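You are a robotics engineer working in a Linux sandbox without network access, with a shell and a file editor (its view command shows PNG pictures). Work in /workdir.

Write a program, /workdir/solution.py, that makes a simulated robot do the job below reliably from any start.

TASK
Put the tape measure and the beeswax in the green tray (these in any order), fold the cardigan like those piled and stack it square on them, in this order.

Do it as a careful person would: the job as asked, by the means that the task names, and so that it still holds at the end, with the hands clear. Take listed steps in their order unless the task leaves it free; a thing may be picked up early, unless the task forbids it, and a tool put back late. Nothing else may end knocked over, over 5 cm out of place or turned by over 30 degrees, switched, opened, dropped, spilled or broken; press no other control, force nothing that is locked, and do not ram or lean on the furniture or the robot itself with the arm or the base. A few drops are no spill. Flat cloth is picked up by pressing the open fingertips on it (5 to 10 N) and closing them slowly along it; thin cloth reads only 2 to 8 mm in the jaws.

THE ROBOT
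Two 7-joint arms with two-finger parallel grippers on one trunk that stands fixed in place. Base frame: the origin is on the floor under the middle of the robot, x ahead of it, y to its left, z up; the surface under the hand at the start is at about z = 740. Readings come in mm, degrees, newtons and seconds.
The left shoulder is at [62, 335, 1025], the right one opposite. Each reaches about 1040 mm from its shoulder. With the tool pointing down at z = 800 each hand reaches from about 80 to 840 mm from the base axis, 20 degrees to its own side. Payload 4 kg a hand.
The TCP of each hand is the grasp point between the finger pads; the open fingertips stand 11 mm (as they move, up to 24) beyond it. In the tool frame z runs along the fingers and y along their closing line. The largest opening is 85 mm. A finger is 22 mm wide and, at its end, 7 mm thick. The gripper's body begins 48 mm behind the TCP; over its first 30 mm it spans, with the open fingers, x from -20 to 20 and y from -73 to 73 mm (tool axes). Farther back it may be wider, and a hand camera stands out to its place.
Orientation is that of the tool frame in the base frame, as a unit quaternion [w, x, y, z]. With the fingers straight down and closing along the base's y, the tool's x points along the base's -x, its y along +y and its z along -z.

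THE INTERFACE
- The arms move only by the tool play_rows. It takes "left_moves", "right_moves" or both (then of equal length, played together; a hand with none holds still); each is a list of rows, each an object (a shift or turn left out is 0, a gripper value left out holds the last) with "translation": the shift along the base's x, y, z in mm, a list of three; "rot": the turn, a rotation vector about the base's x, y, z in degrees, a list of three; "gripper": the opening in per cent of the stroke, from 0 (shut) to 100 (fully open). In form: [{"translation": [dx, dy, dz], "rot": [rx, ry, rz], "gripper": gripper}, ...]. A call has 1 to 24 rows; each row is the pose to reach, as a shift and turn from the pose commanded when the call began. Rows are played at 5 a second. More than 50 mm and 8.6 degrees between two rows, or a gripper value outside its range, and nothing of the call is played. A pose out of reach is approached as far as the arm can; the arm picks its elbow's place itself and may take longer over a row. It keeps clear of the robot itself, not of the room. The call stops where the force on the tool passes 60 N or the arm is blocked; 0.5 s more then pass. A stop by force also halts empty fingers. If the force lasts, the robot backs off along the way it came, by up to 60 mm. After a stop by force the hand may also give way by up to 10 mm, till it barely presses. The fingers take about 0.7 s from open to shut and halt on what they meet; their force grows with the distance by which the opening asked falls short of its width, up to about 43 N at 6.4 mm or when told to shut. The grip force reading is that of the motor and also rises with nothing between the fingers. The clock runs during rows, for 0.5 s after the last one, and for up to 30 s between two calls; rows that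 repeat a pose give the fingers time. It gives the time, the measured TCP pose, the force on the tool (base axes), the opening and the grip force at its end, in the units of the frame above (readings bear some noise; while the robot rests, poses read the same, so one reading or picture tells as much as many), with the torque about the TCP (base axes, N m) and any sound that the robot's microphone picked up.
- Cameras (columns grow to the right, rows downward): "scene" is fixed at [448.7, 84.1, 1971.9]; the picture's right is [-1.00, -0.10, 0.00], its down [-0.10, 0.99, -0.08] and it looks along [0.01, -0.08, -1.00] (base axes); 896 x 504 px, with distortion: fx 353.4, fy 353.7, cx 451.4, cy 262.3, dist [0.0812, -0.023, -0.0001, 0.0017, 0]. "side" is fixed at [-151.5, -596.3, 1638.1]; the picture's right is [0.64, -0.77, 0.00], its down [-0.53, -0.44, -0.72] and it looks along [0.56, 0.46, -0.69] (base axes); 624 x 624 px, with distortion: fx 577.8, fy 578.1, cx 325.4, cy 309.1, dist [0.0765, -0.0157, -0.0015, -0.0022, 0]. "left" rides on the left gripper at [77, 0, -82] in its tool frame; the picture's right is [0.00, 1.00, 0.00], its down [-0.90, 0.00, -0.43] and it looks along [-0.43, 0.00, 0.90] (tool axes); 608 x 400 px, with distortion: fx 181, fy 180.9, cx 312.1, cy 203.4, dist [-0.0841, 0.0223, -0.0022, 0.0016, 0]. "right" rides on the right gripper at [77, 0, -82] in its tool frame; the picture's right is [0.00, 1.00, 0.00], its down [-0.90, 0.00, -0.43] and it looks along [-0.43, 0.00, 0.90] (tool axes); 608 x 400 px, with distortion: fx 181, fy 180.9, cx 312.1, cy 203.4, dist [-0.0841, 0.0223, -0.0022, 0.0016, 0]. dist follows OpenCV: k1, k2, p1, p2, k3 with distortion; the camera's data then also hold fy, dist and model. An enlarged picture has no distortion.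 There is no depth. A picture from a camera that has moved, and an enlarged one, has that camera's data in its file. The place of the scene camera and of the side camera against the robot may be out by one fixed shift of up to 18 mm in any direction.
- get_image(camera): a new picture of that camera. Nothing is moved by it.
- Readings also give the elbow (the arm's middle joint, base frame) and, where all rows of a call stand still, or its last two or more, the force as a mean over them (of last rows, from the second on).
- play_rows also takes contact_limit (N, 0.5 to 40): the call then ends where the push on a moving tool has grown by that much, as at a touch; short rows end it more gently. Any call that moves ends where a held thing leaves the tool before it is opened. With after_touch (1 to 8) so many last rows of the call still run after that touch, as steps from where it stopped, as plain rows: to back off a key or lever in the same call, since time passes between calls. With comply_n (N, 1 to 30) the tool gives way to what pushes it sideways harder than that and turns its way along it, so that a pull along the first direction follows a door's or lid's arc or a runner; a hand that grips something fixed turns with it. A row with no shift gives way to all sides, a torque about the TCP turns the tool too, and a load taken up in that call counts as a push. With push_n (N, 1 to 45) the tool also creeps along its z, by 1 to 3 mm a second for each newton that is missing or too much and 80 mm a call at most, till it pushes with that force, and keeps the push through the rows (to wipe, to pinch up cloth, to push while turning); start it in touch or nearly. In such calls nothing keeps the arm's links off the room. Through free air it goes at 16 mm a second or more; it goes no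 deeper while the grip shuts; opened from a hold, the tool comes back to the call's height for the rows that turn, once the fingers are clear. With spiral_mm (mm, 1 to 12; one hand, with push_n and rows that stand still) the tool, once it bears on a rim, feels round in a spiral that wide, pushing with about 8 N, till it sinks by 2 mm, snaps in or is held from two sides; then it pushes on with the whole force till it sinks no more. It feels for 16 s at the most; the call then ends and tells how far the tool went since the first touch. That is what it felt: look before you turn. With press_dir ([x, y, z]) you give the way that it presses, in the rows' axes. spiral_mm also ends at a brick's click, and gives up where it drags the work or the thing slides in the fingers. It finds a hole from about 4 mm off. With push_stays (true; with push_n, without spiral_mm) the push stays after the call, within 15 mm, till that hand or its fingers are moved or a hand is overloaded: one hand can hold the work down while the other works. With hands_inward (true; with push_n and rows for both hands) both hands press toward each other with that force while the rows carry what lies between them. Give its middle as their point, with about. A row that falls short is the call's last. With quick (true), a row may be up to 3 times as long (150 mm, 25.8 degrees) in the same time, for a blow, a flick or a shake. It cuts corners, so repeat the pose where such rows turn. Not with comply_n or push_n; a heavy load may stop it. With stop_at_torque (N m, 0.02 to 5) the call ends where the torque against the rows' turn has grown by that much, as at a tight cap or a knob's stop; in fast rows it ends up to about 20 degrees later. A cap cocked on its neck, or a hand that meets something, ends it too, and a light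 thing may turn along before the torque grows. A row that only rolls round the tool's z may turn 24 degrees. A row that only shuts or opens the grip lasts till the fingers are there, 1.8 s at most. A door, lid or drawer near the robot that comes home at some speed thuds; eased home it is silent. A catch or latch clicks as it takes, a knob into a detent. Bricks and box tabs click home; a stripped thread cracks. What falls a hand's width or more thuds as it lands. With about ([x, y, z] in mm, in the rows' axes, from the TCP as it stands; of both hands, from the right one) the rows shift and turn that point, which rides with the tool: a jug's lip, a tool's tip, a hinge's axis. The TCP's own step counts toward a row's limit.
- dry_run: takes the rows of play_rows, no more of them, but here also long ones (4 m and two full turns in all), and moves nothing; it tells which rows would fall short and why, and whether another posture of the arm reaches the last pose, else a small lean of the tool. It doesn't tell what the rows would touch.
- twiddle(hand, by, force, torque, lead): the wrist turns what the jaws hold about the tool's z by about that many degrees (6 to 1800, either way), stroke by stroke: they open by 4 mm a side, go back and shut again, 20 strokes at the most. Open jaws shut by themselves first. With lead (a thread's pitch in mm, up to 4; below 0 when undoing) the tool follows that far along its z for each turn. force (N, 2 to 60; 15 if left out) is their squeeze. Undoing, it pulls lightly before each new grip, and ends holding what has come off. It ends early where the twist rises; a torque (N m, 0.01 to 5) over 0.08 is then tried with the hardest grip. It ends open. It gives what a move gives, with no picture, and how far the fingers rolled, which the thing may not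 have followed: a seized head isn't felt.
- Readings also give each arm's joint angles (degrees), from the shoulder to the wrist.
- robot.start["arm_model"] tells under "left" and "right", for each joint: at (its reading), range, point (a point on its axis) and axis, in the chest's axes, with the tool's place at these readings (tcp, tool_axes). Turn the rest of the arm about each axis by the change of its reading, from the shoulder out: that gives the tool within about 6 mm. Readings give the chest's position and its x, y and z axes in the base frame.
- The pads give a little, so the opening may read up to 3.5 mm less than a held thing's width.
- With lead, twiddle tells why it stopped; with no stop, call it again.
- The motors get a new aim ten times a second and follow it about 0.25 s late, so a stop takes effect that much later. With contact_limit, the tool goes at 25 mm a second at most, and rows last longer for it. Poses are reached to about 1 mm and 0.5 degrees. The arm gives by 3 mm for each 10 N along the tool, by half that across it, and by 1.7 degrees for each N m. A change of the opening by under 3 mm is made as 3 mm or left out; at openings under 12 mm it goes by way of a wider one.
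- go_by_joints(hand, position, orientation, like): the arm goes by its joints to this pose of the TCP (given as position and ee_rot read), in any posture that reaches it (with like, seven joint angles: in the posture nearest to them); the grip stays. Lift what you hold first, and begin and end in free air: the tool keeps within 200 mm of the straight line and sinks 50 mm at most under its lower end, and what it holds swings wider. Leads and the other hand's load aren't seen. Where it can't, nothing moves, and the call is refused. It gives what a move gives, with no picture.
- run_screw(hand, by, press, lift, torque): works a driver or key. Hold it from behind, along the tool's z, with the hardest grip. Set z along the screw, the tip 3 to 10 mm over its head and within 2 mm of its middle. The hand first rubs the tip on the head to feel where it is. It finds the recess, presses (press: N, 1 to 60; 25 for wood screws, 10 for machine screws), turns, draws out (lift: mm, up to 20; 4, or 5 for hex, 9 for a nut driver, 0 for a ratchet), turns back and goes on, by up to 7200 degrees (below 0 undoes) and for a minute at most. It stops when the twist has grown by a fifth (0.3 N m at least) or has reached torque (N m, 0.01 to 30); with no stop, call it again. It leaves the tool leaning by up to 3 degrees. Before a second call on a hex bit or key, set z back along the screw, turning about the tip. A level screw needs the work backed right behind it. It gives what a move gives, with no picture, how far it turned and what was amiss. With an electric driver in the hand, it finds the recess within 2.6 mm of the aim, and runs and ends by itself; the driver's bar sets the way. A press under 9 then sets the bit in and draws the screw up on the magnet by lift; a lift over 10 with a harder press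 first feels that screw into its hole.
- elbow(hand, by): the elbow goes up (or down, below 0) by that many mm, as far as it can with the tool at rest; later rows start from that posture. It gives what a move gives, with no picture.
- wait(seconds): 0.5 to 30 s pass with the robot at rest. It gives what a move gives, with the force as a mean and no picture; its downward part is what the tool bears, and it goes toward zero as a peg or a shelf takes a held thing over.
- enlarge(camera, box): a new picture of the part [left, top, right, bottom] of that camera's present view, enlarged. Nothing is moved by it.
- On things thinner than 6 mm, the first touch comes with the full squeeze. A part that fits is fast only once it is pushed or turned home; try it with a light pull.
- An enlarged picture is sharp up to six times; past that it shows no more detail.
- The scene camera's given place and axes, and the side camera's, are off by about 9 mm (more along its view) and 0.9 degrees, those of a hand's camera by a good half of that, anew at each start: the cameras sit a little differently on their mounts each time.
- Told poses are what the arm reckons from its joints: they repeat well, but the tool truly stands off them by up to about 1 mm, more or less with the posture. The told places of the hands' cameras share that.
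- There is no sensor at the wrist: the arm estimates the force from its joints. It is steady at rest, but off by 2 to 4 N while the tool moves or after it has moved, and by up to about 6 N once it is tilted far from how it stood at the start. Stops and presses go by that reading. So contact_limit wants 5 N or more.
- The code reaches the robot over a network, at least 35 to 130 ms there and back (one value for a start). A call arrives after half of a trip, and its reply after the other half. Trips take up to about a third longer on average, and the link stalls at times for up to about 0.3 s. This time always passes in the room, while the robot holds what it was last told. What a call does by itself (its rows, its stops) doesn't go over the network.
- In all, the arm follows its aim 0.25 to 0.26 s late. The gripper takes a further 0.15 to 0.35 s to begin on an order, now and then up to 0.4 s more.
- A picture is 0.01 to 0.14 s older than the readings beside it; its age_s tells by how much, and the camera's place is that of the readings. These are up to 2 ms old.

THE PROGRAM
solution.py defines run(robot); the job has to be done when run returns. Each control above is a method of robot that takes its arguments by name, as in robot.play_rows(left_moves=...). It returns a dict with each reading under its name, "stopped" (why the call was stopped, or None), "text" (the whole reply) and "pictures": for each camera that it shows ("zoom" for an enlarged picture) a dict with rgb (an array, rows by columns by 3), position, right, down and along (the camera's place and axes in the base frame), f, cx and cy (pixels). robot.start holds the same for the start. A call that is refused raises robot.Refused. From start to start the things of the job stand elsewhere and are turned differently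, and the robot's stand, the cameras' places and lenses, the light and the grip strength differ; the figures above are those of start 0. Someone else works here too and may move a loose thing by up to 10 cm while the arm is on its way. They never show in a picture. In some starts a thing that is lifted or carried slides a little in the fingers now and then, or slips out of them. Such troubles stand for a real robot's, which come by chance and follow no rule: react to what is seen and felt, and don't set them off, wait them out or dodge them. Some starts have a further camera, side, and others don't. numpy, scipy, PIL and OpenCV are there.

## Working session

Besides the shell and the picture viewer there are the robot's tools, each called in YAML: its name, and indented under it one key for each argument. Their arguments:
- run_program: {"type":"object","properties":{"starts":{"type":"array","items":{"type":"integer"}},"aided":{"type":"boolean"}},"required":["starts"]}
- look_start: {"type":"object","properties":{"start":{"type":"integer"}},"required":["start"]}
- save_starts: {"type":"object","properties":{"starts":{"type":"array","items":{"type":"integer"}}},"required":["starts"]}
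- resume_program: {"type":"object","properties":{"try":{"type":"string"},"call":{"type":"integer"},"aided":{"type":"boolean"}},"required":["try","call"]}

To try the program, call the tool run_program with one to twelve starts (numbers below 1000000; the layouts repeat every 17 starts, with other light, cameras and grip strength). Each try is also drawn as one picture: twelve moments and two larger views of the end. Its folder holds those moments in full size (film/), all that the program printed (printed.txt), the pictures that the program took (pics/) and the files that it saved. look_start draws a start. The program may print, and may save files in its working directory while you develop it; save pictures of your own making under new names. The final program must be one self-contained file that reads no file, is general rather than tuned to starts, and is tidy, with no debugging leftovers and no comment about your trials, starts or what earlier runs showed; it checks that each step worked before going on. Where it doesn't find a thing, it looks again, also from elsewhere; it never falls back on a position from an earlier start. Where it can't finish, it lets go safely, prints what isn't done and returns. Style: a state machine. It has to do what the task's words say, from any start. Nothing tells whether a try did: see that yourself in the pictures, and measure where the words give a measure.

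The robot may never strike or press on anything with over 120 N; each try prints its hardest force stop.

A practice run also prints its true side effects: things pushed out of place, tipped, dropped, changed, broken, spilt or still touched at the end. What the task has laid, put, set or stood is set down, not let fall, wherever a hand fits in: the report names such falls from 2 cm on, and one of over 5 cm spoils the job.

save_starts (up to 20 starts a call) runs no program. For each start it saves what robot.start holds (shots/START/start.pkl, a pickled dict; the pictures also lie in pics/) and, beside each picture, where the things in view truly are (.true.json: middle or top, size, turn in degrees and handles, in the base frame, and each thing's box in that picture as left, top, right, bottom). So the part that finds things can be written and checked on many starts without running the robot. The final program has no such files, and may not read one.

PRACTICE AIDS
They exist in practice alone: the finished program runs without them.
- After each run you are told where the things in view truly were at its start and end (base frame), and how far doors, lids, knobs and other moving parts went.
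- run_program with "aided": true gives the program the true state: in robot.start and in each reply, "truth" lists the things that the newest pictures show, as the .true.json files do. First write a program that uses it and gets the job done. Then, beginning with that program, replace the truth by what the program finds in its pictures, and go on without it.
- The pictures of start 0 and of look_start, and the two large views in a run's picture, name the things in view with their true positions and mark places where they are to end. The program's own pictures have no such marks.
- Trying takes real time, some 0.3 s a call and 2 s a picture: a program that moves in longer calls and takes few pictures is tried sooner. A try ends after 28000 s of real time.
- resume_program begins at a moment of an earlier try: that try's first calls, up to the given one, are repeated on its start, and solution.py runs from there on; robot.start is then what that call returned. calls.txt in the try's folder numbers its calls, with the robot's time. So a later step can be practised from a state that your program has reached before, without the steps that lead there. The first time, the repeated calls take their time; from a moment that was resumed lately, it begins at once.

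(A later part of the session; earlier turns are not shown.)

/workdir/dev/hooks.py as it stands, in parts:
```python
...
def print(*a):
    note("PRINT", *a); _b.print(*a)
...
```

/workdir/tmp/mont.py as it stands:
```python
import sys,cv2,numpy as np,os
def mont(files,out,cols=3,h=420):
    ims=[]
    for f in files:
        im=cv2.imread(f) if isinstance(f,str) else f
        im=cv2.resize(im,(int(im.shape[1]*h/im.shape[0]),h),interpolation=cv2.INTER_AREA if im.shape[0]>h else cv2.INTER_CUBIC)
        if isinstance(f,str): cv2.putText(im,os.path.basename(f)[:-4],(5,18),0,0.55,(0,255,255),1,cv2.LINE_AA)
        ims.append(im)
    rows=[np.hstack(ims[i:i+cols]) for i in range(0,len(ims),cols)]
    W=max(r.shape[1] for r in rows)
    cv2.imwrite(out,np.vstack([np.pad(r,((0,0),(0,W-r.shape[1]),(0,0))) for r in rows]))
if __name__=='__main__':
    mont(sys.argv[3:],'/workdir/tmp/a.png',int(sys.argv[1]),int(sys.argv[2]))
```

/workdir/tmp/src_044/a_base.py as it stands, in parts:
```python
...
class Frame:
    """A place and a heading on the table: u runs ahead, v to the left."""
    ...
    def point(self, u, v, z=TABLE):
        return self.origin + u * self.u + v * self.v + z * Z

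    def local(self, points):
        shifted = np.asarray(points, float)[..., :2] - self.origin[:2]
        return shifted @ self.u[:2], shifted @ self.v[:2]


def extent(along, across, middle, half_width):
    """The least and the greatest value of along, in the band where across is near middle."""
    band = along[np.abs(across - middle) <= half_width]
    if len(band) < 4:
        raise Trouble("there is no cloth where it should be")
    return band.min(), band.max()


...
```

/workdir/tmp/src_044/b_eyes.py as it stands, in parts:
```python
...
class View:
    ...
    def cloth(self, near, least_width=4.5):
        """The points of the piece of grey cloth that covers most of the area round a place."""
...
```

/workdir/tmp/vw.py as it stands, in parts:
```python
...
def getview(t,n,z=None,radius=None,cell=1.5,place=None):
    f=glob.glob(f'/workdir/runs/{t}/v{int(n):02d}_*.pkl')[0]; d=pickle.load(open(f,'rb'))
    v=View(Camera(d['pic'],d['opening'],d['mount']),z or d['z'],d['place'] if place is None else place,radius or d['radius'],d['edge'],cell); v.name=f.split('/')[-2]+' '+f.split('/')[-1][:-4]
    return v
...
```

run_program:
  starts: [9,10,2,6,1]
  aided: true

```text
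start 9: the program ran to its end; ended at 170 s after 74 calls; force stops 0; side effects: none; picture: runs/045_start9/film.png
truly, at the start (base frame, mm): tape measure middle [318.0, -263.0, 751.0], turned -141.0 degrees; green tray top [617.0, -298.0, 745.0], turned -15.0 degrees; beeswax middle [348.0, -162.0, 750.0], turned 73.0 degrees; grey cardigan middle [474.0, 60.0, 742.0], its own corners (two of the hem, then the upper outer ends) [[372.0, 413.0, 746.0], [373.0, -293.0, 746.0], [616.0, -104.0, 741.0], [615.0, 224.0, 741.0]], the middle of its top edge [657.0, 60.0, 742.0], 100% lying open; folded cardigan middle [645.0, 391.0, 778.0], turned -87.0 degrees; folded cardigan middle [650.0, 399.0, 753.0], turned -90.0 degrees; green tray middle [617.0, -298.0, 752.0], turned -15.0 degrees; small neck band middle [800.0, 347.0, 742.0], its own corners [[765.0, 268.0, 741.0], [831.0, 267.0, 741.0], [834.0, 268.0, 742.0], [768.0, 268.0, 743.0]], 56% lying open
truly, at the end (base frame, mm): tape measure middle [318.0, -263.0, 751.0], turned -141.0 degrees; green tray top [617.0, -298.0, 745.0], turned -15.0 degrees; beeswax middle [348.0, -162.0, 750.0], turned 73.0 degrees; grey cardigan middle [601.0, 49.0, 745.0], its own corners (two of the hem, then the upper outer ends) [[741.0, -102.0, 745.0], [748.0, 192.0, 745.0], [462.0, 207.0, 750.0], [460.0, -101.0, 750.0]], the middle of its top edge [403.0, 53.0, 743.0], 88% lying open; green tray middle [617.0, -298.0, 752.0], turned -15.0 degrees; orange shorts middle [575.0, -495.0, 782.0], its own corners (two of the hem, then the upper outer ends) [[527.0, -467.0, 741.0], [561.0, -551.0, 741.0], [613.0, -519.0, 744.0], [612.0, -470.0, 741.0]], the middle of its top edge [649.0, -475.0, 742.0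], 19% lying open; folded cardigan middle [645.0, 391.0, 778.0], turned -87.0 degrees; folded cardigan middle [650.0, 399.0, 753.0], turned -90.0 degrees; small neck band middle [800.0, 347.0, 742.0], its own corners [[765.0, 268.0, 741.0], [831.0, 267.0, 741.0], [834.0, 268.0, 742.0], [768.0, 268.0, 743.0]], 56% lying open
Not done: the tape measure is not in the tray.
Not done: the beeswax is not in the tray.
Not done: the cardigan is not folded.
Not done: the cardigan is not stacked square on the pile.

start 10: the program ran to its end; ended at 103 s after 53 calls; force stops 0; side effects: cg is still touched; picture: runs/045_start10/film.png
truly, at the start (base frame, mm): tape measure middle [316.0, -454.0, 751.0], turned -130.0 degrees; green tray top [632.0, -516.0, 745.0], turned 9.0 degrees; beeswax middle [313.0, -378.0, 750.0], turned 88.0 degrees; grey cardigan middle [474.0, -140.0, 742.0], its own corners (two of the hem, then the upper outer ends) [[389.0, 217.0, 746.0], [357.0, -488.0, 746.0], [608.0, -310.0, 741.0], [623.0, 18.0, 741.0]], the middle of its top edge [657.0, -148.0, 742.0], 100% lying open; folded cardigan middle [640.0, 184.0, 778.0], turned -89.0 degrees; folded cardigan middle [646.0, 192.0, 753.0], turned -91.0 degrees; green tray middle [632.0, -516.0, 752.0], turned 9.0 degrees
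truly, at the end (base frame, mm): tape measure middle [316.0, -454.0, 751.0], turned -130.0 degrees; green tray top [632.0, -516.0, 745.0], turned 9.0 degrees; beeswax middle [313.0, -378.0, 750.0], turned 88.0 degrees; grey cardigan middle [433.0, -202.0, 751.0], its own corners (two of the hem, then the upper outer ends) [[594.0, -333.0, 742.0], [258.0, -338.0, 746.0], [284.0, -109.0, 826.0], [567.0, -76.0, 754.0]], the middle of its top edge [426.0, -46.0, 772.0], 72% lying open; folded cardigan middle [640.0, 184.0, 778.0], turned -89.0 degrees; folded cardigan middle [646.0, 192.0, 753.0], turned -91.0 degrees; small neck band middle [800.0, 148.0, 742.0], its own corners [[765.0, 68.0, 741.0], [831.0, 68.0, 741.0], [834.0, 69.0, 742.0], [768.0, 68.0, 743.0]], 56% lying open; green tray middle [632.0, -516.0, 752.0], turned 9.0 degrees
NEAR trouble the left hand fell short of [564. -24. 754.]
let_go: the right hand fell short of [ 305. -105.  745.]
Not done: the tape measure is not in the tray.
Not done: the beeswax is not in the tray.
Not done: the cardigan is not folded.
Not done: the cardigan is not stacked square on the pile.

start 2: the program ran to its end; ended at 164 s after 73 calls; force stops 0; side effects: none; picture: runs/045_start2/film.png
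truly, at the start (base frame, mm): tape measure middle [485.0, -254.0, 751.0], turned -30.0 degrees; green tray top [758.0, -299.0, 745.0], turned 3.0 degrees; beeswax middle [473.0, -162.0, 750.0], turned 96.0 degrees; grey cardigan middle [624.0, 60.0, 742.0], its own corners (two of the hem, then the upper outer ends) [[499.0, 405.0, 746.0], [547.0, -299.0, 746.0], [776.0, -95.0, 741.0], [754.0, 233.0, 741.0]], the middle of its top edge [807.0, 72.0, 742.0], 100% lying open
truly, at the end (base frame, mm): tape measure middle [485.0, -254.0, 751.0], turned -30.0 degrees; green tray top [758.0, -299.0, 745.0], turned 3.0 degrees; beeswax middle [473.0, -162.0, 750.0], turned 96.0 degrees; grey cardigan middle [602.0, 43.0, 746.0], its own corners (two of the hem, then the upper outer ends) [[742.0, -105.0, 746.0], [761.0, 189.0, 745.0], [484.0, 194.0, 754.0], [461.0, -100.0, 758.0]], the middle of its top edge [456.0, 63.0, 758.0], 81% lying open; folded cardigan middle [790.0, 384.0, 778.0], turned -89.0 degrees; green tray middle [758.0, -299.0, 752.0], turned 3.0 degrees; orange shorts middle [725.0, -494.0, 782.0], its own corners (two of the hem, then the upper outer ends) [[677.0, -467.0, 741.0], [712.0, -551.0, 741.0], [763.0, -519.0, 744.0], [762.0, -469.0, 741.0]], the middle of its top edge [799.0, -475.0, 742.0], 19% lying open; folded cardigan middle [795.0, 392.0, 753.0], turned -91.0 degrees
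Not done: the tape measure is not in the tray.
Not done: the beeswax is not in the tray.
Not done: the cardigan is not folded.
Not done: the cardigan is not stacked square on the pile.

start 6: the program ran to its end; ended at 122 s after 63 calls; force stops 0; side effects: none; picture: runs/045_start6/film.png
truly, at the start (base frame, mm): tape measure middle [460.0, -409.0, 751.0], turned 83.0 degrees; green tray top [765.0, -447.0, 745.0], turned -1.0 degrees; beeswax middle [479.0, -309.0, 750.0], turned 96.0 degrees; grey cardigan middle [624.0, -90.0, 742.0], its own corners (two of the hem, then the upper outer ends) [[493.0, 253.0, 746.0], [554.0, -451.0, 746.0], [779.0, -242.0, 741.0], [751.0, 86.0, 741.0]], the middle of its top edge [807.0, -74.0, 742.0], 100% lying open
truly, at the end (base frame, mm): tape measure middle [460.0, -409.0, 751.0], turned 83.0 degrees; green tray top [765.0, -447.0, 745.0], turned -1.0 degrees; beeswax middle [479.0, -309.0, 750.0], turned 96.0 degrees; grey cardigan middle [578.0, -95.0, 729.0], its own corners (two of the hem, then the upper outer ends) [[706.0, -217.0, 742.0], [389.0, -135.0, 561.0], [434.0, 40.0, 757.0], [741.0, 38.0, 760.0]], the middle of its top edge [585.0, 80.0, 742.0], 83% lying open; folded cardigan middle [790.0, 234.0, 778.0], turned -89.0 degrees; green tray middle [765.0, -447.0, 752.0], turned -1.0 degrees; folded cardigan middle [796.0, 242.0, 753.0], turned -91.0 degrees
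NEAR trouble it found no way there; nothing moved
Not done: the tape measure is not in the tray.
Not done: the beeswax is not in the tray.
Not done: the cardigan is not folded.
Not done: the cardigan is not stacked square on the pile.

start 1: the program ran to its end; ended at 162 s after 70 calls; force stops 0; side effects: none; picture: runs/045_start1/film.png
truly, at the start (base frame, mm): tape measure middle [382.0, -326.0, 751.0], turned 42.0 degrees; green tray top [655.0, -370.0, 745.0], turned 2.0 degrees; beeswax middle [390.0, -212.0, 750.0], turned 82.0 degrees; grey cardigan middle [524.0, 10.0, 742.0], its own corners (two of the hem, then the upper outer ends) [[392.0, 352.0, 746.0], [455.0, -351.0, 746.0], [680.0, -141.0, 741.0], [650.0, 186.0, 741.0]], the middle of its top edge [706.0, 26.0, 742.0], 100% lying open; folded cardigan middle [690.0, 334.0, 778.0], turned -89.0 degrees; folded cardigan middle [696.0, 342.0, 753.0], turned -91.0 degrees; green tray middle [655.0, -370.0, 752.0], turned 2.0 degrees
truly, at the end (base frame, mm): tape measure middle [382.0, -326.0, 751.0], turned 42.0 degrees; green tray top [655.0, -370.0, 745.0], turned 2.0 degrees; beeswax middle [390.0, -212.0, 750.0], turned 82.0 degrees; grey cardigan middle [602.0, -20.0, 746.0], its own corners (two of the hem, then the upper outer ends) [[750.0, -170.0, 745.0], [744.0, 127.0, 746.0], [462.0, 137.0, 755.0], [472.0, -164.0, 748.0]], the middle of its top edge [406.0, -19.0, 742.0], 85% lying open; green tray middle [655.0, -370.0, 752.0], turned 2.0 degrees; orange shorts middle [625.0, -544.0, 782.0], its own corners (two of the hem, then the upper outer ends) [[577.0, -517.0, 741.0], [612.0, -601.0, 741.0], [663.0, -569.0, 744.0], [662.0, -519.0, 741.0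]], the middle of its top edge [699.0, -525.0, 742.0], 19% lying open; folded cardigan middle [690.0, 334.0, 778.0], turned -89.0 degrees; folded cardigan middle [696.0, 342.0, 753.0], turned -91.0 degrees; small neck band middle [850.0, 298.0, 742.0], its own corners [[815.0, 218.0, 741.0], [881.0, 218.0, 741.0], [884.0, 219.0, 742.0], [818.0, 218.0, 743.0]], 56% lying open
Not done: the tape measure is not in the tray.
Not done: the beeswax is not in the tray.
Not done: the cardigan is not folded.
Not done: the cardigan is not stacked square on the pile.
```

```bash
cd /workdir; for s in 10 6 9; do echo == $s; sed -n '/NEAR first laid/,$p' runs/045_start$s/log.txt | cut -c1-420; done; python3 tmp/vw.py 045_start9:near 045_start2:near 045_start1:near lines=0 h=225 c=8
```

```text
== 10
NEAR first laid
    play t=77.8 n=2  | r [ 474. -235. 1000.] miss 1 F[-1.  0. -1.] w20.6 gf0
  view v16_near right [ 474.4 -178.4  740. ] 744.0
    play t=80.9 n=8  | l [ 475.  -20. 1001.] miss 1 F[ 1. -0. -0.] w20.6 gf0 | r [ 451. -478.  960.] miss 1 F[-0. -0. -1.] w20.6 gf0
  view v17_near left [474.4 -78.4 740. ] 744.0
    play t=84.3 n=9  | l [324.  -4. 752.] miss 1 F[ 1. -1.  1.] w33.6 gf0 | r [ 351. -278.  752.] miss 1 F[ 0. -0. -2.] w33.9 gf0
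    play t=87.0 n=10 ('push_n', 8.442570416123926)  | l [335. -11. 747.] miss 6 F[-1.  0. 10.] w5.2 gf5 | r [ 362. -269.  747.] miss 5 F[-1. -3.  9.] w2.4 gf33
    play t=89.0 n=7  | l [398.  -6. 950.] miss 2 F[ 2. -2.  1.] w4.9 gf3 | r [ 420. -264.  944.] miss 4 F[ 1. -1. -3.] w2.4 gf32
    play t=94.5 n=20  | l [ 564. -367. 1079.] miss 1 F[ 3. -1.  1.] w2.8 gf32 | r [ 303. -367. 1076.] miss 2 F[-2.  0. -0.] w2.4 gf33
    play t=98.4 n=19  | l [564. -90. 811.] miss 87 F[ 0. -1.  0.] w2.4 gf33 | r [ 305. -106.  822.] miss 103 F[-1. -0.  1.] w2.4 gf33
      TEXT ['left_joint angles: [25.4, 70.7, -39.5, 33.0, 25.0, 88.3, 152.9]', 'left_elbow: [419.8, 166.1, 1168.1]', 'right_joint angles: [-85.3, -107.4, -36.1, 139.9, -77.1, 117.4, 54.9]', 'right_elbow: [21.0, 68.0, 895.1]', "right hand out of reach, approached as far as the arm can: row 15 (row 15: the arm would meet the robot's body; short by 17.0 mm and 3.0 degrees)", "left joints allow a turn about the tool's z 
    play t=99.3 n=4  | l [564. -73. 798.] miss 66 F[1. 1. 2.] w2.4 gf33 | r [ 305. -105.  820.] miss 101 F[-1. -0.  1.] w2.4 gf33
      TEXT ['left_joint angles: [25.1, 71.4, -38.7, 33.9, 26.1, 88.7, 154.6]', 'left_elbow: [422.9, 167.9, 1162.9]', 'right_joint angles: [-85.6, -107.2, -36.6, 140.0, -77.5, 117.6, 55.6]', 'right_elbow: [23.3, 69.0, 897.1]', "right hand out of reach, approached as far as the arm can: row 1 (row 1: the arm would meet the robot's body; short by 23.0 mm and 3.0 degrees)", "left joints allow a turn about the tool's z of
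PRINT NEAR trouble the left hand fell short of [564. -24. 754.]
    play t=100.1 n=1  | l [564. -74. 797.] miss 0 F[0. 0. 1.] w2.4 gf33 | r [ 305. -105.  820.] miss 0 F[-1. -0.  1.] w2.4 gf32
    play t=101.8 n=2 ('contact_limit', 8)  | l [563. -74. 771.] miss 26 F[-0. -0.  1.] w2.4 gf32 | r [ 305. -105.  818.] miss 73 F[-0.  0.  1.] w2.4 gf32
      TEXT ['left_joint angles: [24.9, 72.9, -38.3, 35.6, 26.4, 85.8, 154.4]', 'left_elbow: [427.1, 166.9, 1152.1]', 'right_joint angles: [-85.5, -107.5, -36.8, 140.1, -77.8, 117.6, 55.3]', 'right_elbow: [22.0, 68.0, 895.1]', "right hand out of reach, approached as far as the arm can: row 1 (row 1: the arm would meet the robot's body; short by 35.0 mm and 2.0 degrees)", "left joints allow a turn about the tool's z of
    play t=103.0 n=2 ('contact_limit', 8)  | l [564. -74. 758.] miss 13 F[1. 0. 2.] w2.4 gf33 | r [ 305. -105.  816.] miss 71 F[-1.  0.  0.] w2.4 gf32
      TEXT ['left_joint angles: [24.8, 73.8, -38.1, 36.1, 26.6, 84.4, 154.4]', 'left_elbow: [429.0, 166.8, 1146.0]', 'right_joint angles: [-85.5, -107.9, -37.0, 140.2, -78.2, 117.6, 55.1]', 'right_elbow: [22.1, 68.1, 891.9]', "right hand out of reach, approached as far as the arm can: row 1 (row 1: the arm would meet the robot's body; short by 35.0 mm and 2.0 degrees)", "left joints allow a turn about the tool's z of
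PRINT let_go: the right hand fell short of [ 305. -105.  745.]
PRINT Not done: the tape measure is not in the tray.
PRINT Not done: the beeswax is not in the tray.
PRINT Not done: the cardigan is not folded.
PRINT Not done: the cardigan is not stacked square on the pile.
END call 53 t 103.0 real 782
== 6
NEAR first laid
    play t=72.1 n=5  | r [ 626. -198. 1001.] miss 1 F[ 0.  0. -2.] w20.8 gf0
  view v16_near right [ 626.2 -139.8  740. ] 744.0
    play t=74.8 n=8  | l [ 626.   17. 1000.] miss 0 F[-0.  0.  2.] w20.4 gf0 | r [ 450. -440.  960.] miss 0 F[ 1. -0.  1.] w20.8 gf0
  view v17_near left [626.2 -39.8 740. ] 744.0
    play t=77.5 n=9  | l [482.  35. 752.] miss 1 F[-0.  0.  2.] w34.4 gf0 | r [ 501. -239.  752.] miss 0 F[3. 2. 1.] w33.6 gf0
    play t=80.1 n=10 ('push_n', 9.967025161992764)  | l [494.  27. 746.] miss 6 F[-3.  2. 11.] w2.4 gf36 | r [ 512. -231.  747.] miss 6 F[-2.  1. 12.] w2.0 gf36
    play t=81.9 n=6  | r [ 501. -236.  746.] miss 2 F[3. 1. 7.] w34.4 gf0
    play t=83.7 n=6  | r [ 505. -237.  748.] miss 4 F[-0.  3.  2.] w34.4 gf0
    play t=86.3 n=10 ('push_n', 8.446355417530711)  | r [ 516. -229.  747.] miss 2 F[-3. -3. 10.] w2.0 gf36
    play t=88.1 n=6  | r [ 504. -234.  746.] miss 2 F[ 0. -0.  7.] w34.0 gf0
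    play t=90.7 n=6  | r [ 508. -233.  747.] miss 5 F[-1. -0.  1.] w33.6 gf0
    play t=93.3 n=10 ('push_n', 8.348288634968128)  | r [ 520. -226.  747.] miss 1 F[-3. -3. 10.] w2.4 gf36
    play t=95.5 n=7  | l [556.  32. 947.] miss 4 F[-2. -0.  2.] w2.4 gf36 | r [ 578. -220.  944.] miss 4 F[ 1.  1. -1.] w2.4 gf36
    play t=100.4 n=20  | l [ 712. -311. 1081.] miss 1 F[-4.  0.  4.] w2.4 gf36 | r [ 459. -312. 1078.] miss 1 F[ 5. -1. -0.] w2.4 gf35
    play t=105.4 n=19  | l [713.  33. 754.] miss 0 F[-0. -0.  1.] w2.4 gf36 | r [459.  29. 754.] miss 0 F[ 4. -2.  0.] w2.4 gf35
    play t=107.2 n=6  | l [719.  46. 754.] miss 1 F[-2.  0.  2.] w34.4 gf0 | r [453.  42. 754.] miss 0 F[ 5. -3. -0.] w34.0 gf0
    play t=108.5 n=3  | l [755.  15. 844.] miss 0 F[-1.  0.  3.] w34.4 gf0 | r [418.  12. 844.] miss 1 F[ 2. -1. -1.] w34.0 gf0
PRINT NEAR trouble it found no way there; nothing moved
    play t=114.9 n=1  | l [450. 320. 978.] miss 0 F[0. 0. 2.] w56.4 gf0 | r [418.  12. 843.] miss 0 F[ 3. -1. -1.] w56.0 gf0
    play t=115.9 n=2  | l [450. 320. 978.] miss 0 F[0. 0. 2.] w56.4 gf0 | r [418.  12. 920.] miss 0 F[ 3.  1. -2.] w56.0 gf0
PRINT Not done: the tape measure is not in the tray.
PRINT Not done: the beeswax is not in the tray.
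PRINT Not done: the cardigan is not folded.
PRINT Not done: the cardigan is not stacked square on the pile.
END call 63 t 121.7 real 901
== 9
NEAR first laid
    play t=70.2 n=7  | r [ 476.  -42. 1000.] miss 1 F[-2.  1. -1.] w20.7 gf0 | l [450. 416. 960.] miss 0 F[ 0. -1.  1.] w20.7 gf0
  view v16_near right [475.8  16.  740. ] 744.0
    play t=72.9 n=6  | l [476. 174. 999.] miss 1 F[-0. -1.  2.] w20.7 gf0 | r [ 450. -282.  960.] miss 2 F[-1.  1.  0.] w20.7 gf0
  view v17_near left [475.8 116.  740. ] 744.0
    play t=76.1 n=9  | l [330. 190. 752.] miss 1 F[ 0. -1.  1.] w33.7 gf0 | r [351. -84. 753.] miss 1 F[ 1. -1.  0.] w33.7 gf0
    play t=78.7 n=10 ('push_n', 8.151763829670248)  | l [342. 184. 747.] miss 6 F[-2.  2.  8.] w2.4 gf30 | r [362. -74. 747.] miss 6 F[-2. -2. 11.] w2.0 gf30
    play t=80.5 n=6  | r [350. -80. 747.] miss 2 F[-1.  0.  7.] w34.3 gf1
    play t=82.2 n=6  | r [353. -81. 749.] miss 4 F[-0. -0. -0.] w34.0 gf0
    play t=84.8 n=10 ('push_n', 7.5)  | r [365. -73. 747.] miss 2 F[-2. -2.  8.] w2.4 gf32
    play t=87.7 n=7  | l [403. 189. 948.] miss 2 F[1. 0. 0.] w2.4 gf30 | r [424. -68. 945.] miss 5 F[ 0. -0.  0.] w2.4 gf32
    play t=93.2 n=18  | l [ 307.  254. 1079.] miss 1 F[-1.  2. -1.] w2.4 gf29 | r [ 564.  254. 1079.] miss 1 F[-0.  0. -2.] w2.4 gf32
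    play t=102.1 n=19  | l [306. -89. 754.] miss 1 F[0. 1. 2.] w2.4 gf30 | r [565. -88. 755.] miss 1 F[ 0. -1. -0.] w2.4 gf32
    play t=103.9 n=6  | l [ 301. -103.  754.] miss 1 F[-1.  2.  0.] w33.7 gf0 | r [ 570. -102.  754.] miss 1 F[ 0. -0. -0.] w34.0 gf0
    play t=105.2 n=3  | l [266. -73. 844.] miss 1 F[-1.  0.  2.] w33.7 gf0 | r [605. -72. 844.] miss 0 F[-1. -1. -1.] w33.7 gf0
NEAR quarter turned 90.0
    play t=123.2 n=6  | r [ 437.  -59. 1001.] miss 2 F[-0.  1. -0.] w34.0 gf0 | l [450. 399. 960.] miss 1 F[ 0. -2.  1.] w33.7 gf0
  view v18_near right [435.5  -1.    0. ] 744.0
    play t=125.8 n=6  | l [ 435.  156. 1000.] miss 1 F[-0. -1.  2.] w33.7 gf0 | r [ 450. -299.  960.] miss 2 F[-0.  0.  1.] w34.0 gf0
  view v19_near left [435.5  99.    0. ] 744.0
    play t=130.7 n=16  | l [571. -94. 752.] miss 0 F[-0. -3.  1.] w33.7 gf0 | r [ 295. -100.  752.] miss 1 F[-2.  0.  1.] w33.7 gf0
    play t=133.3 n=10 ('push_n', 8.885159934401262)  | l [565. -85. 746.] miss 7 F[ 1. -3.  7.] w2.7 gf28 | r [304. -89. 747.] miss 5 F[-4. -1. 10.] w2.4 gf32
    play t=137.5 n=7  | l [563. -24. 941.] miss 7 F[ 1. -0.  0.] w2.7 gf28 | r [304. -28. 949.] miss 3 F[-1.  3.  2.] w2.4 gf32
    play t=141.5 n=13  | l [ 749.  145. 1037.] miss 1 F[-0.  1. -0.] w2.7 gf28 | r [ 635.  -90. 1041.] miss 0 F[-1.  2.  1.] w2.4 gf32
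    play t=145.3 n=12  | l [ 795.  180. 1072.] miss 1 F[ 1.  1. -0.] w2.7 gf28 | r [ 795.  -81. 1078.] miss 1 F[-1.  2.  0.] w2.4 gf32
    play t=149.7 n=19  | l [459. 180. 754.] miss 0 F[1. 0. 0.] w2.7 gf28 | r [455. -82. 754.] miss 1 F[-0.  1.  1.] w2.4 gf32
    play t=151.0 n=1  | l [459. 179. 754.] miss 1 F[ 2. -0.  1.] w20.7 gf0 | r [455. -82. 754.] miss 0 F[-1.  1.  1.] w21.2 gf0
    play t=153.1 n=3  | l [430. 214. 844.] miss 1 F[ 1.  1. -1.] w20.7 gf0 | r [ 425. -117.  844.] miss 1 F[-1.  1.  1.] w21.2 gf0
NEAR turned over
    play t=167.3 n=7  | r [ 591.  -57. 1000.] miss 1 F[-0.  0. -1.] w21.2 gf0 | l [449. 399. 959.] miss 1 F[-0.  0.  1.] w20.7 gf0
  view v20_near right [592.  -1. 740.] 744.0
    play t=170.2 n=7  | l [ 592.  158. 1001.] miss 2 F[-1.  0.  2.] w20.7 gf0 | r [ 450. -301.  959.] miss 1 F[-1.  1. -0.] w21.2 gf0
  view v21_near left [592.  99. 740.] 744.0
PRINT Not done: the tape measure is not in the tray.
PRINT Not done: the beeswax is not in the tray.
PRINT Not done: the cardigan is not folded.
PRINT Not done: the cardigan is not stacked square on the pile.
END call 74 t 170.2 real 1102
```

View /workdir/tmp/a.png

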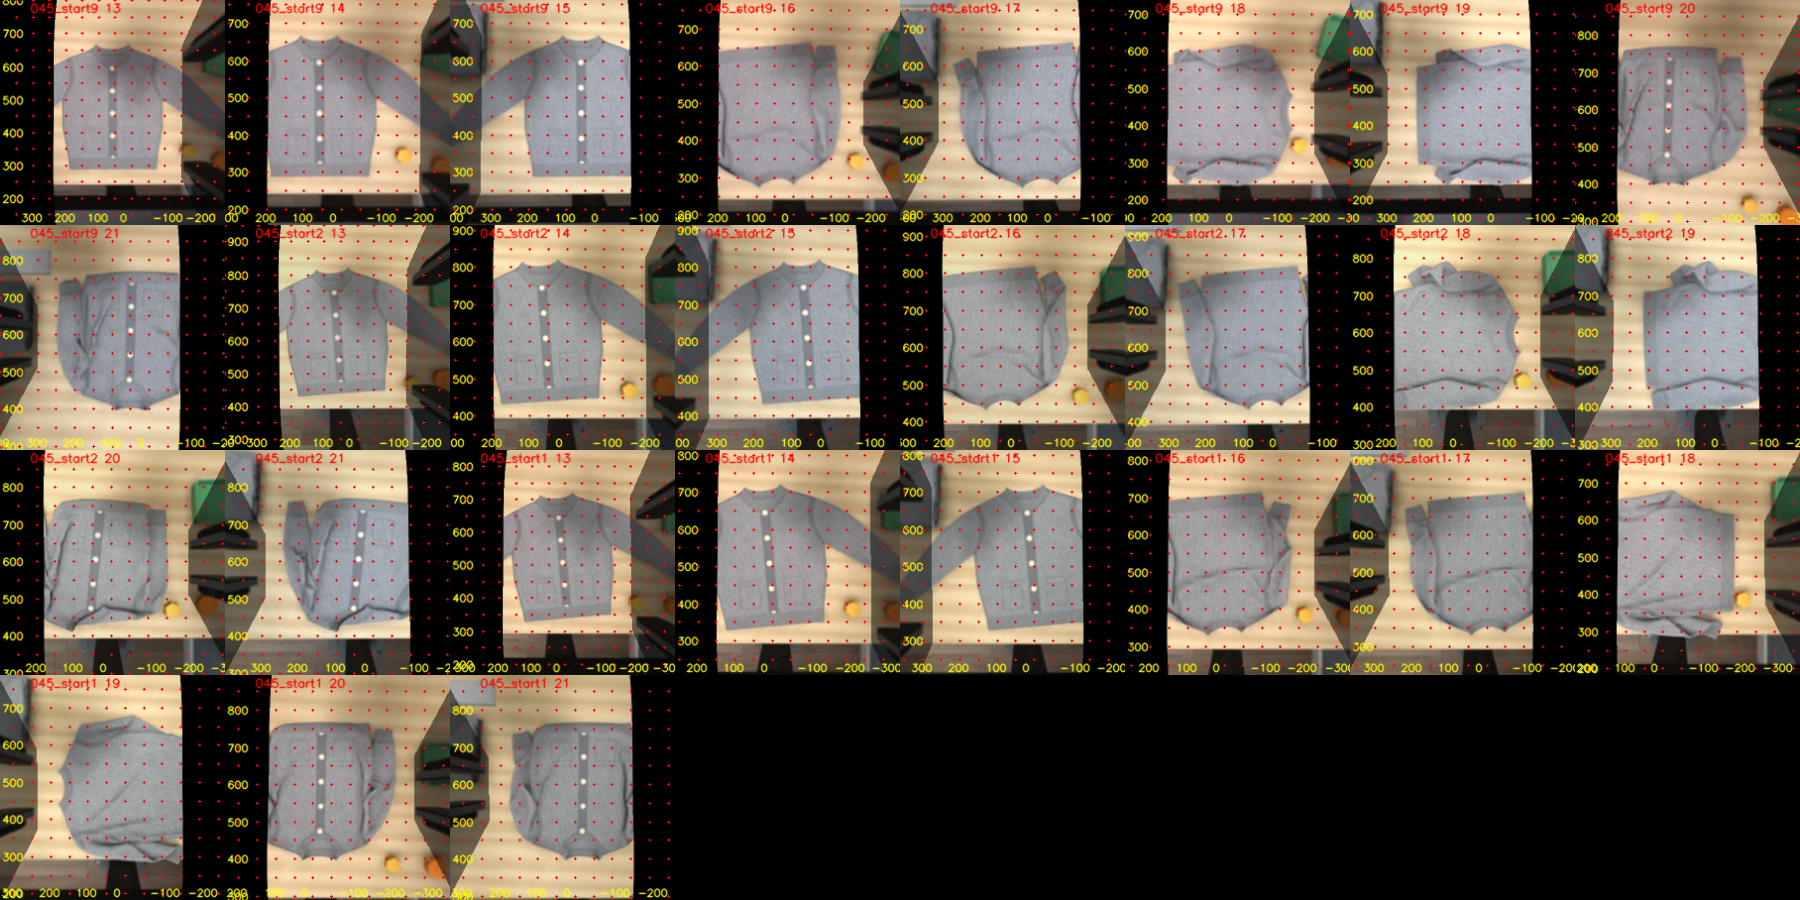

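View /workdir/runs/045_start10/film.png

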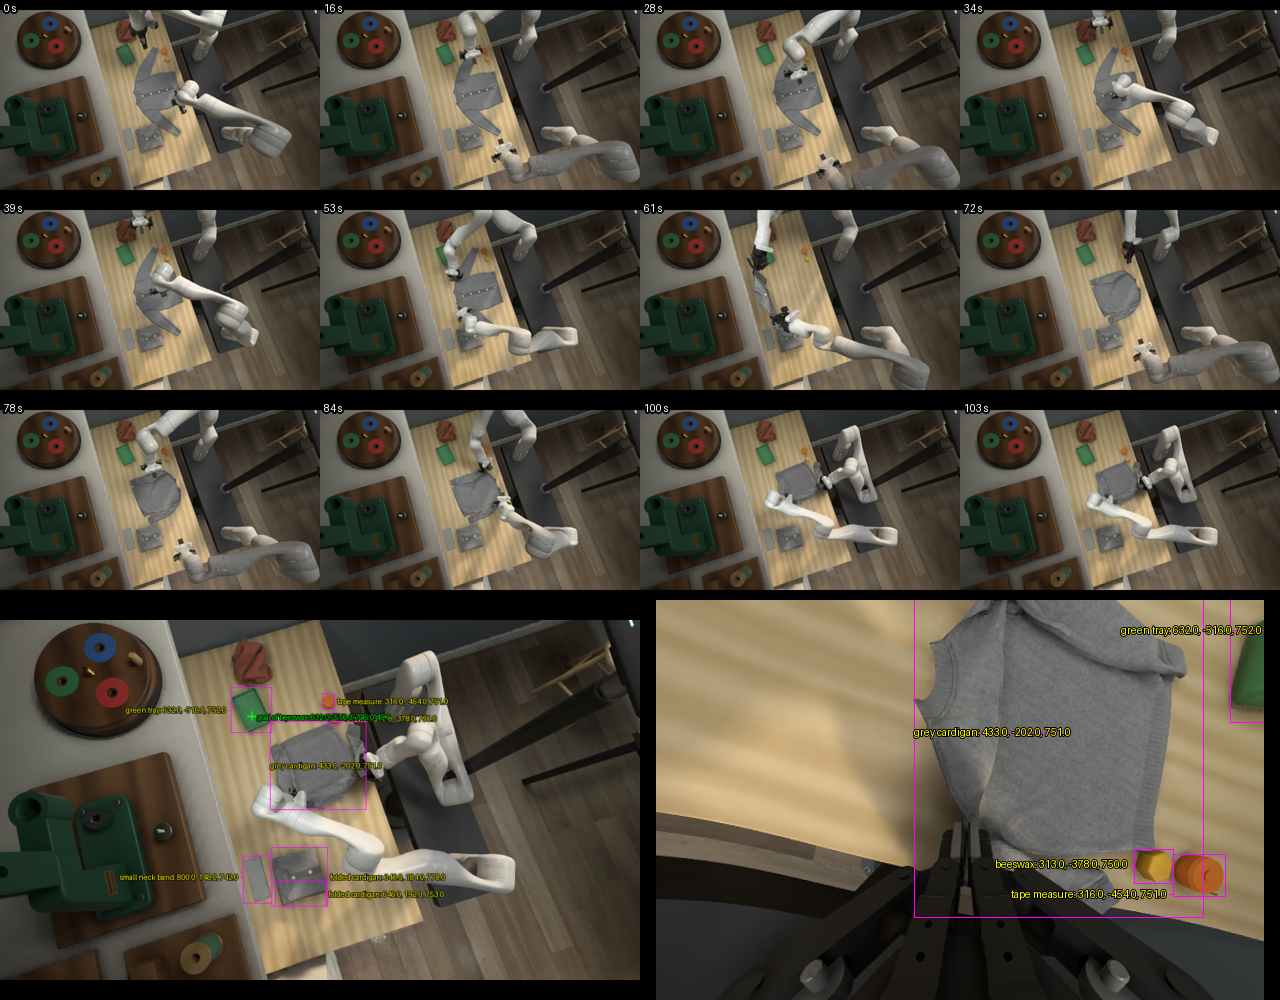

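```bash
cd /workdir; sed -n '/NEAR first laid/,$p' runs/045_start2/log.txt | cut -c1-300; python3 tmp/vw.py 045_start2:18,19,20,21 lines=0 h=450 c=4 r=260
```

```text
NEAR first laid
    play t=72.2 n=8  | r [ 628.  -38. 1000.] miss 1 F[ 1. -1.  2.] w20.9 gf0 | l [450. 418. 960.] miss 0 F[-1. -1.  1.] w20.9 gf0
  view v16_near right [627.6  17.8 740. ] 744.0
    play t=75.1 n=7  | l [ 628.  176. 1001.] miss 2 F[-0. -1.  1.] w20.9 gf0 | r [ 450. -283.  960.] miss 1 F[0. 0. 4.] w20.9 gf0
  view v17_near left [627.6 117.8 740. ] 744.0
    play t=78.3 n=9  | l [483. 192. 753.] miss 1 F[-1. -0.  1.] w33.7 gf0 | r [505. -80. 753.] miss 1 F[-1. -1.  3.] w34.1 gf0
    play t=80.9 n=10 ('push_n', 10.729850731341418)  | l [496. 185. 748.] miss 6 F[-4.  2. 12.] w2.0 gf36 | r [517. -71. 747.] miss 6 F[-2. -5. 11.] w2.4 gf40
    play t=82.7 n=6  | l [483. 188. 746.] miss 2 F[-1. -0.  8.] w34.3 gf1
    play t=84.5 n=6  | l [486. 191. 748.] miss 4 F[-1. -1.  0.] w34.1 gf0
    play t=87.1 n=10 ('push_n', 7.5)  | l [500. 186. 747.] miss 1 F[-4.  1. 10.] w3.3 gf40
    play t=89.8 n=7  | l [557. 190. 944.] miss 4 F[-2.  0.  1.] w3.3 gf40 | r [578. -65. 947.] miss 6 F[-1. -2.  3.] w2.4 gf40
    play t=94.2 n=18  | l [ 459.  248. 1074.] miss 1 F[ 1. -0.  1.] w3.3 gf40 | r [ 715.  248. 1079.] miss 1 F[-1. -2.  2.] w2.0 gf40
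    play t=102.6 n=19  | l [459. -90. 755.] miss 1 F[-0.  0.  0.] w3.3 gf40 | r [716. -95. 755.] miss 1 F[ 0. -2.  3.] w2.0 gf40
    play t=104.4 n=6  | l [ 452. -103.  754.] miss 1 F[1. 0. 2.] w34.3 gf0 | r [ 722. -107.  754.] miss 1 F[-0.  1.  1.] w34.1 gf0
    play t=106.3 n=3  | l [417. -73. 843.] miss 1 F[0. 0. 0.] w34.3 gf0 | r [757. -77. 844.] miss 0 F[ 2. -3.  2.] w34.1 gf0
NEAR quarter turned 90.0
    play t=123.2 n=7  | r [ 588.  -62. 1001.] miss 2 F[-1. -2.  2.] w34.1 gf0 | l [450. 396. 960.] miss 0 F[-1. -1.  1.] w34.3 gf0
  view v18_near right [587.3  -3.6   0. ] 744.0
    play t=126.1 n=7  | l [ 588.  155. 1001.] miss 2 F[-0. -1.  1.] w34.3 gf0 | r [ 449. -302.  960.] miss 2 F[-0. -1.  3.] w34.1 gf0
  view v19_near left [587.3  96.4   0. ] 744.0
    play t=130.7 n=16  | l [722. -99. 751.] miss 1 F[ 1. -0.  0.] w34.3 gf0 | r [ 447. -106.  751.] miss 1 F[ 0. -1.  2.] w34.1 gf0
    play t=133.3 n=10 ('push_n', 8.99109151796871)  | l [721. -89. 748.] miss 7 F[-1.  0. 10.] w2.4 gf34 | r [456. -95. 747.] miss 6 F[-2. -2. 10.] w2.9 gf40
    play t=136.6 n=10  | l [719. -30. 939.] miss 8 F[-2. -3.  0.] w2.0 gf33 | r [456. -32. 950.] miss 3 F[ 1. -3.  3.] w2.9 gf40
    play t=141.2 n=20  | l [ 803.  179. 1074.] miss 0 F[-1.  0.  0.] w2.0 gf32 | r [ 803.  -86. 1079.] miss 0 F[-3. -1.  4.] w2.9 gf40
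    play t=145.6 n=19  | l [467. 180. 754.] miss 1 F[-1.  0.  2.] w2.0 gf32 | r [460. -87. 753.] miss 1 F[ 0. -3.  4.] w2.9 gf40
    play t=146.8 n=1  | l [467. 180. 754.] miss 0 F[-1.  0.  1.] w20.9 gf0 | r [459. -87. 754.] miss 1 F[-0. -2.  2.] w20.9 gf0
    play t=148.0 n=3  | l [436. 214. 843.] miss 1 F[-1.  0.  1.] w20.9 gf0 | r [ 430. -122.  844.] miss 1 F[-1. -1.  3.] w20.9 gf0
NEAR turned over
    play t=161.9 n=7  | r [ 599.  -61. 1000.] miss 1 F[ 2. -1.  2.] w20.9 gf0 | l [450. 396. 960.] miss 1 F[-1. -1.  0.] w20.9 gf0
  view v20_near right [598.3  -3.6 740. ] 744.0
    play t=164.0 n=7  | l [ 599.  153. 1000.] miss 1 F[-0. -1.  2.] w20.9 gf0 | r [ 449. -304.  960.] miss 1 F[-0. -1.  1.] w20.9 gf0
  view v21_near left [598.3  96.4 740. ] 744.0
PRINT Not done: the tape measure is not in the tray.
PRINT Not done: the beeswax is not in the tray.
PRINT Not done: the cardigan is not folded.
PRINT Not done: the cardigan is not stacked square on the pile.
END call 73 t 164.0 real 1020
```

View /workdir/tmp/a.png

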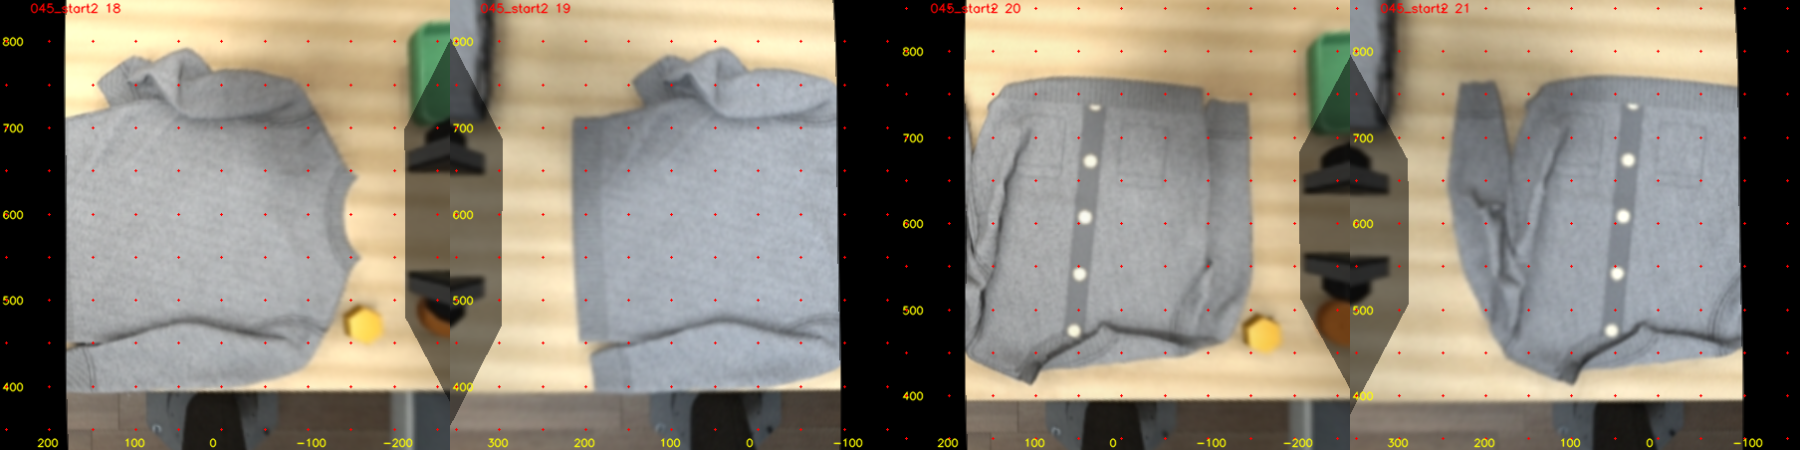

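```bash
cd /workdir; cat > tmp/lays.py <<'EOF'
exec(open('/workdir/tmp/vw.py').read().split("if __name__")[0])
import ast,os
R=[]
for d in sorted(x for a in sys.argv[1:] for x in glob.glob(f'/workdir/runs/{a}*')):
    t=d.split('/')[-1]; fs=sorted(glob.glob(f'{d}/v*_check_lay.pkl'))
    if len(fs)<2: continue
    mem=[ast.literal_eval(l)[2] for l in open(d+'/states.txt') if "'check_lay'" in l[:30]][0]
    f=Frame(mem['frame'][1],mem['frame'][2])
    points=np.vstack([getview(t+'/',x.split('/')[-1][1:3]).cloth(f.point(180,0),12) for x in fs[:2]])
    u,v=f.local(points)
    tips = points[[np.argmin(np.where(np.abs(v - aside) < 35, u, np.inf)) for aside in (50, -50)]]
    ahead, aside = np.abs(tips[0] - tips[1])
    L=[np.ptp(extent(u,v,s,35)) for s in (50,-50)]
    hem=[extent(u,v,s,8)[1]-f.local(tips.mean(0))[0] for s in (100,0,-100)]
    R.append((min(L),t,ahead,aside,*L,*hem,*f.local(tips.mean(0))))
R.sort()
for r in R[:14]: print(r[1],np.round(r[2:]).astype(int))
A=np.array([r[2:] for r in R]); print(len(A)); print(np.percentile(A,[0,2,10,50,90,98,100],axis=0).round())
EOF
python3 tmp/lays.py 029 030 031 032 034 043 044
```

```text
029_start16 [  4  76 356 358 350 358 344   4 -12]
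031_start19 [  6  87 363 356 357 360 354   3  -2]
044_start35 [  8  94 368 356 364 359 361  -4  -3]
031_start33 [  3  91 364 357 363 360 345 -10  -2]
032_start19 [  8  92 364 357 355 361 350   7  -6]
034_start22 [  0  92 357 360 354 358 360  -4  -6]
044_start50 [  3  93 363 357 362 360 346  -8  -4]
029_start8 [  8  92 366 358 361 362 356   5  -1]
030_start26 [  6  90 366 360 362 363 354   2   2]
032_start33 [  6  94 360 364 357 363 352 -15   3]
029_start24 [  6  92 362 368 358 364 360   2   0]
030_start22 [  0  92 364 362 364 362 357  -3   3]
034_start33 [  3  91 366 362 362 363 348  -9   1]
043_start33 [  8  88 362 366 365 362 356 -13   0]
84
[[  0.  76. 356. 356. 350. 358. 344. -22. -12.]
 [  0.  86. 359. 356. 354. 359. 346. -18.  -6.]
 [  0.  90. 364. 360. 362. 362. 356. -10.  -4.]
 [  2.  93. 372. 370. 370. 371. 368.  -8.  -0.]
 [  4.  94. 375. 375. 374. 375. 373.  -4.   3.]
 [  8.  96. 376. 375. 375. 376. 374.   4.   4.]
 [  8.  96. 378. 380. 377. 378. 380.   7.   4.]]
```

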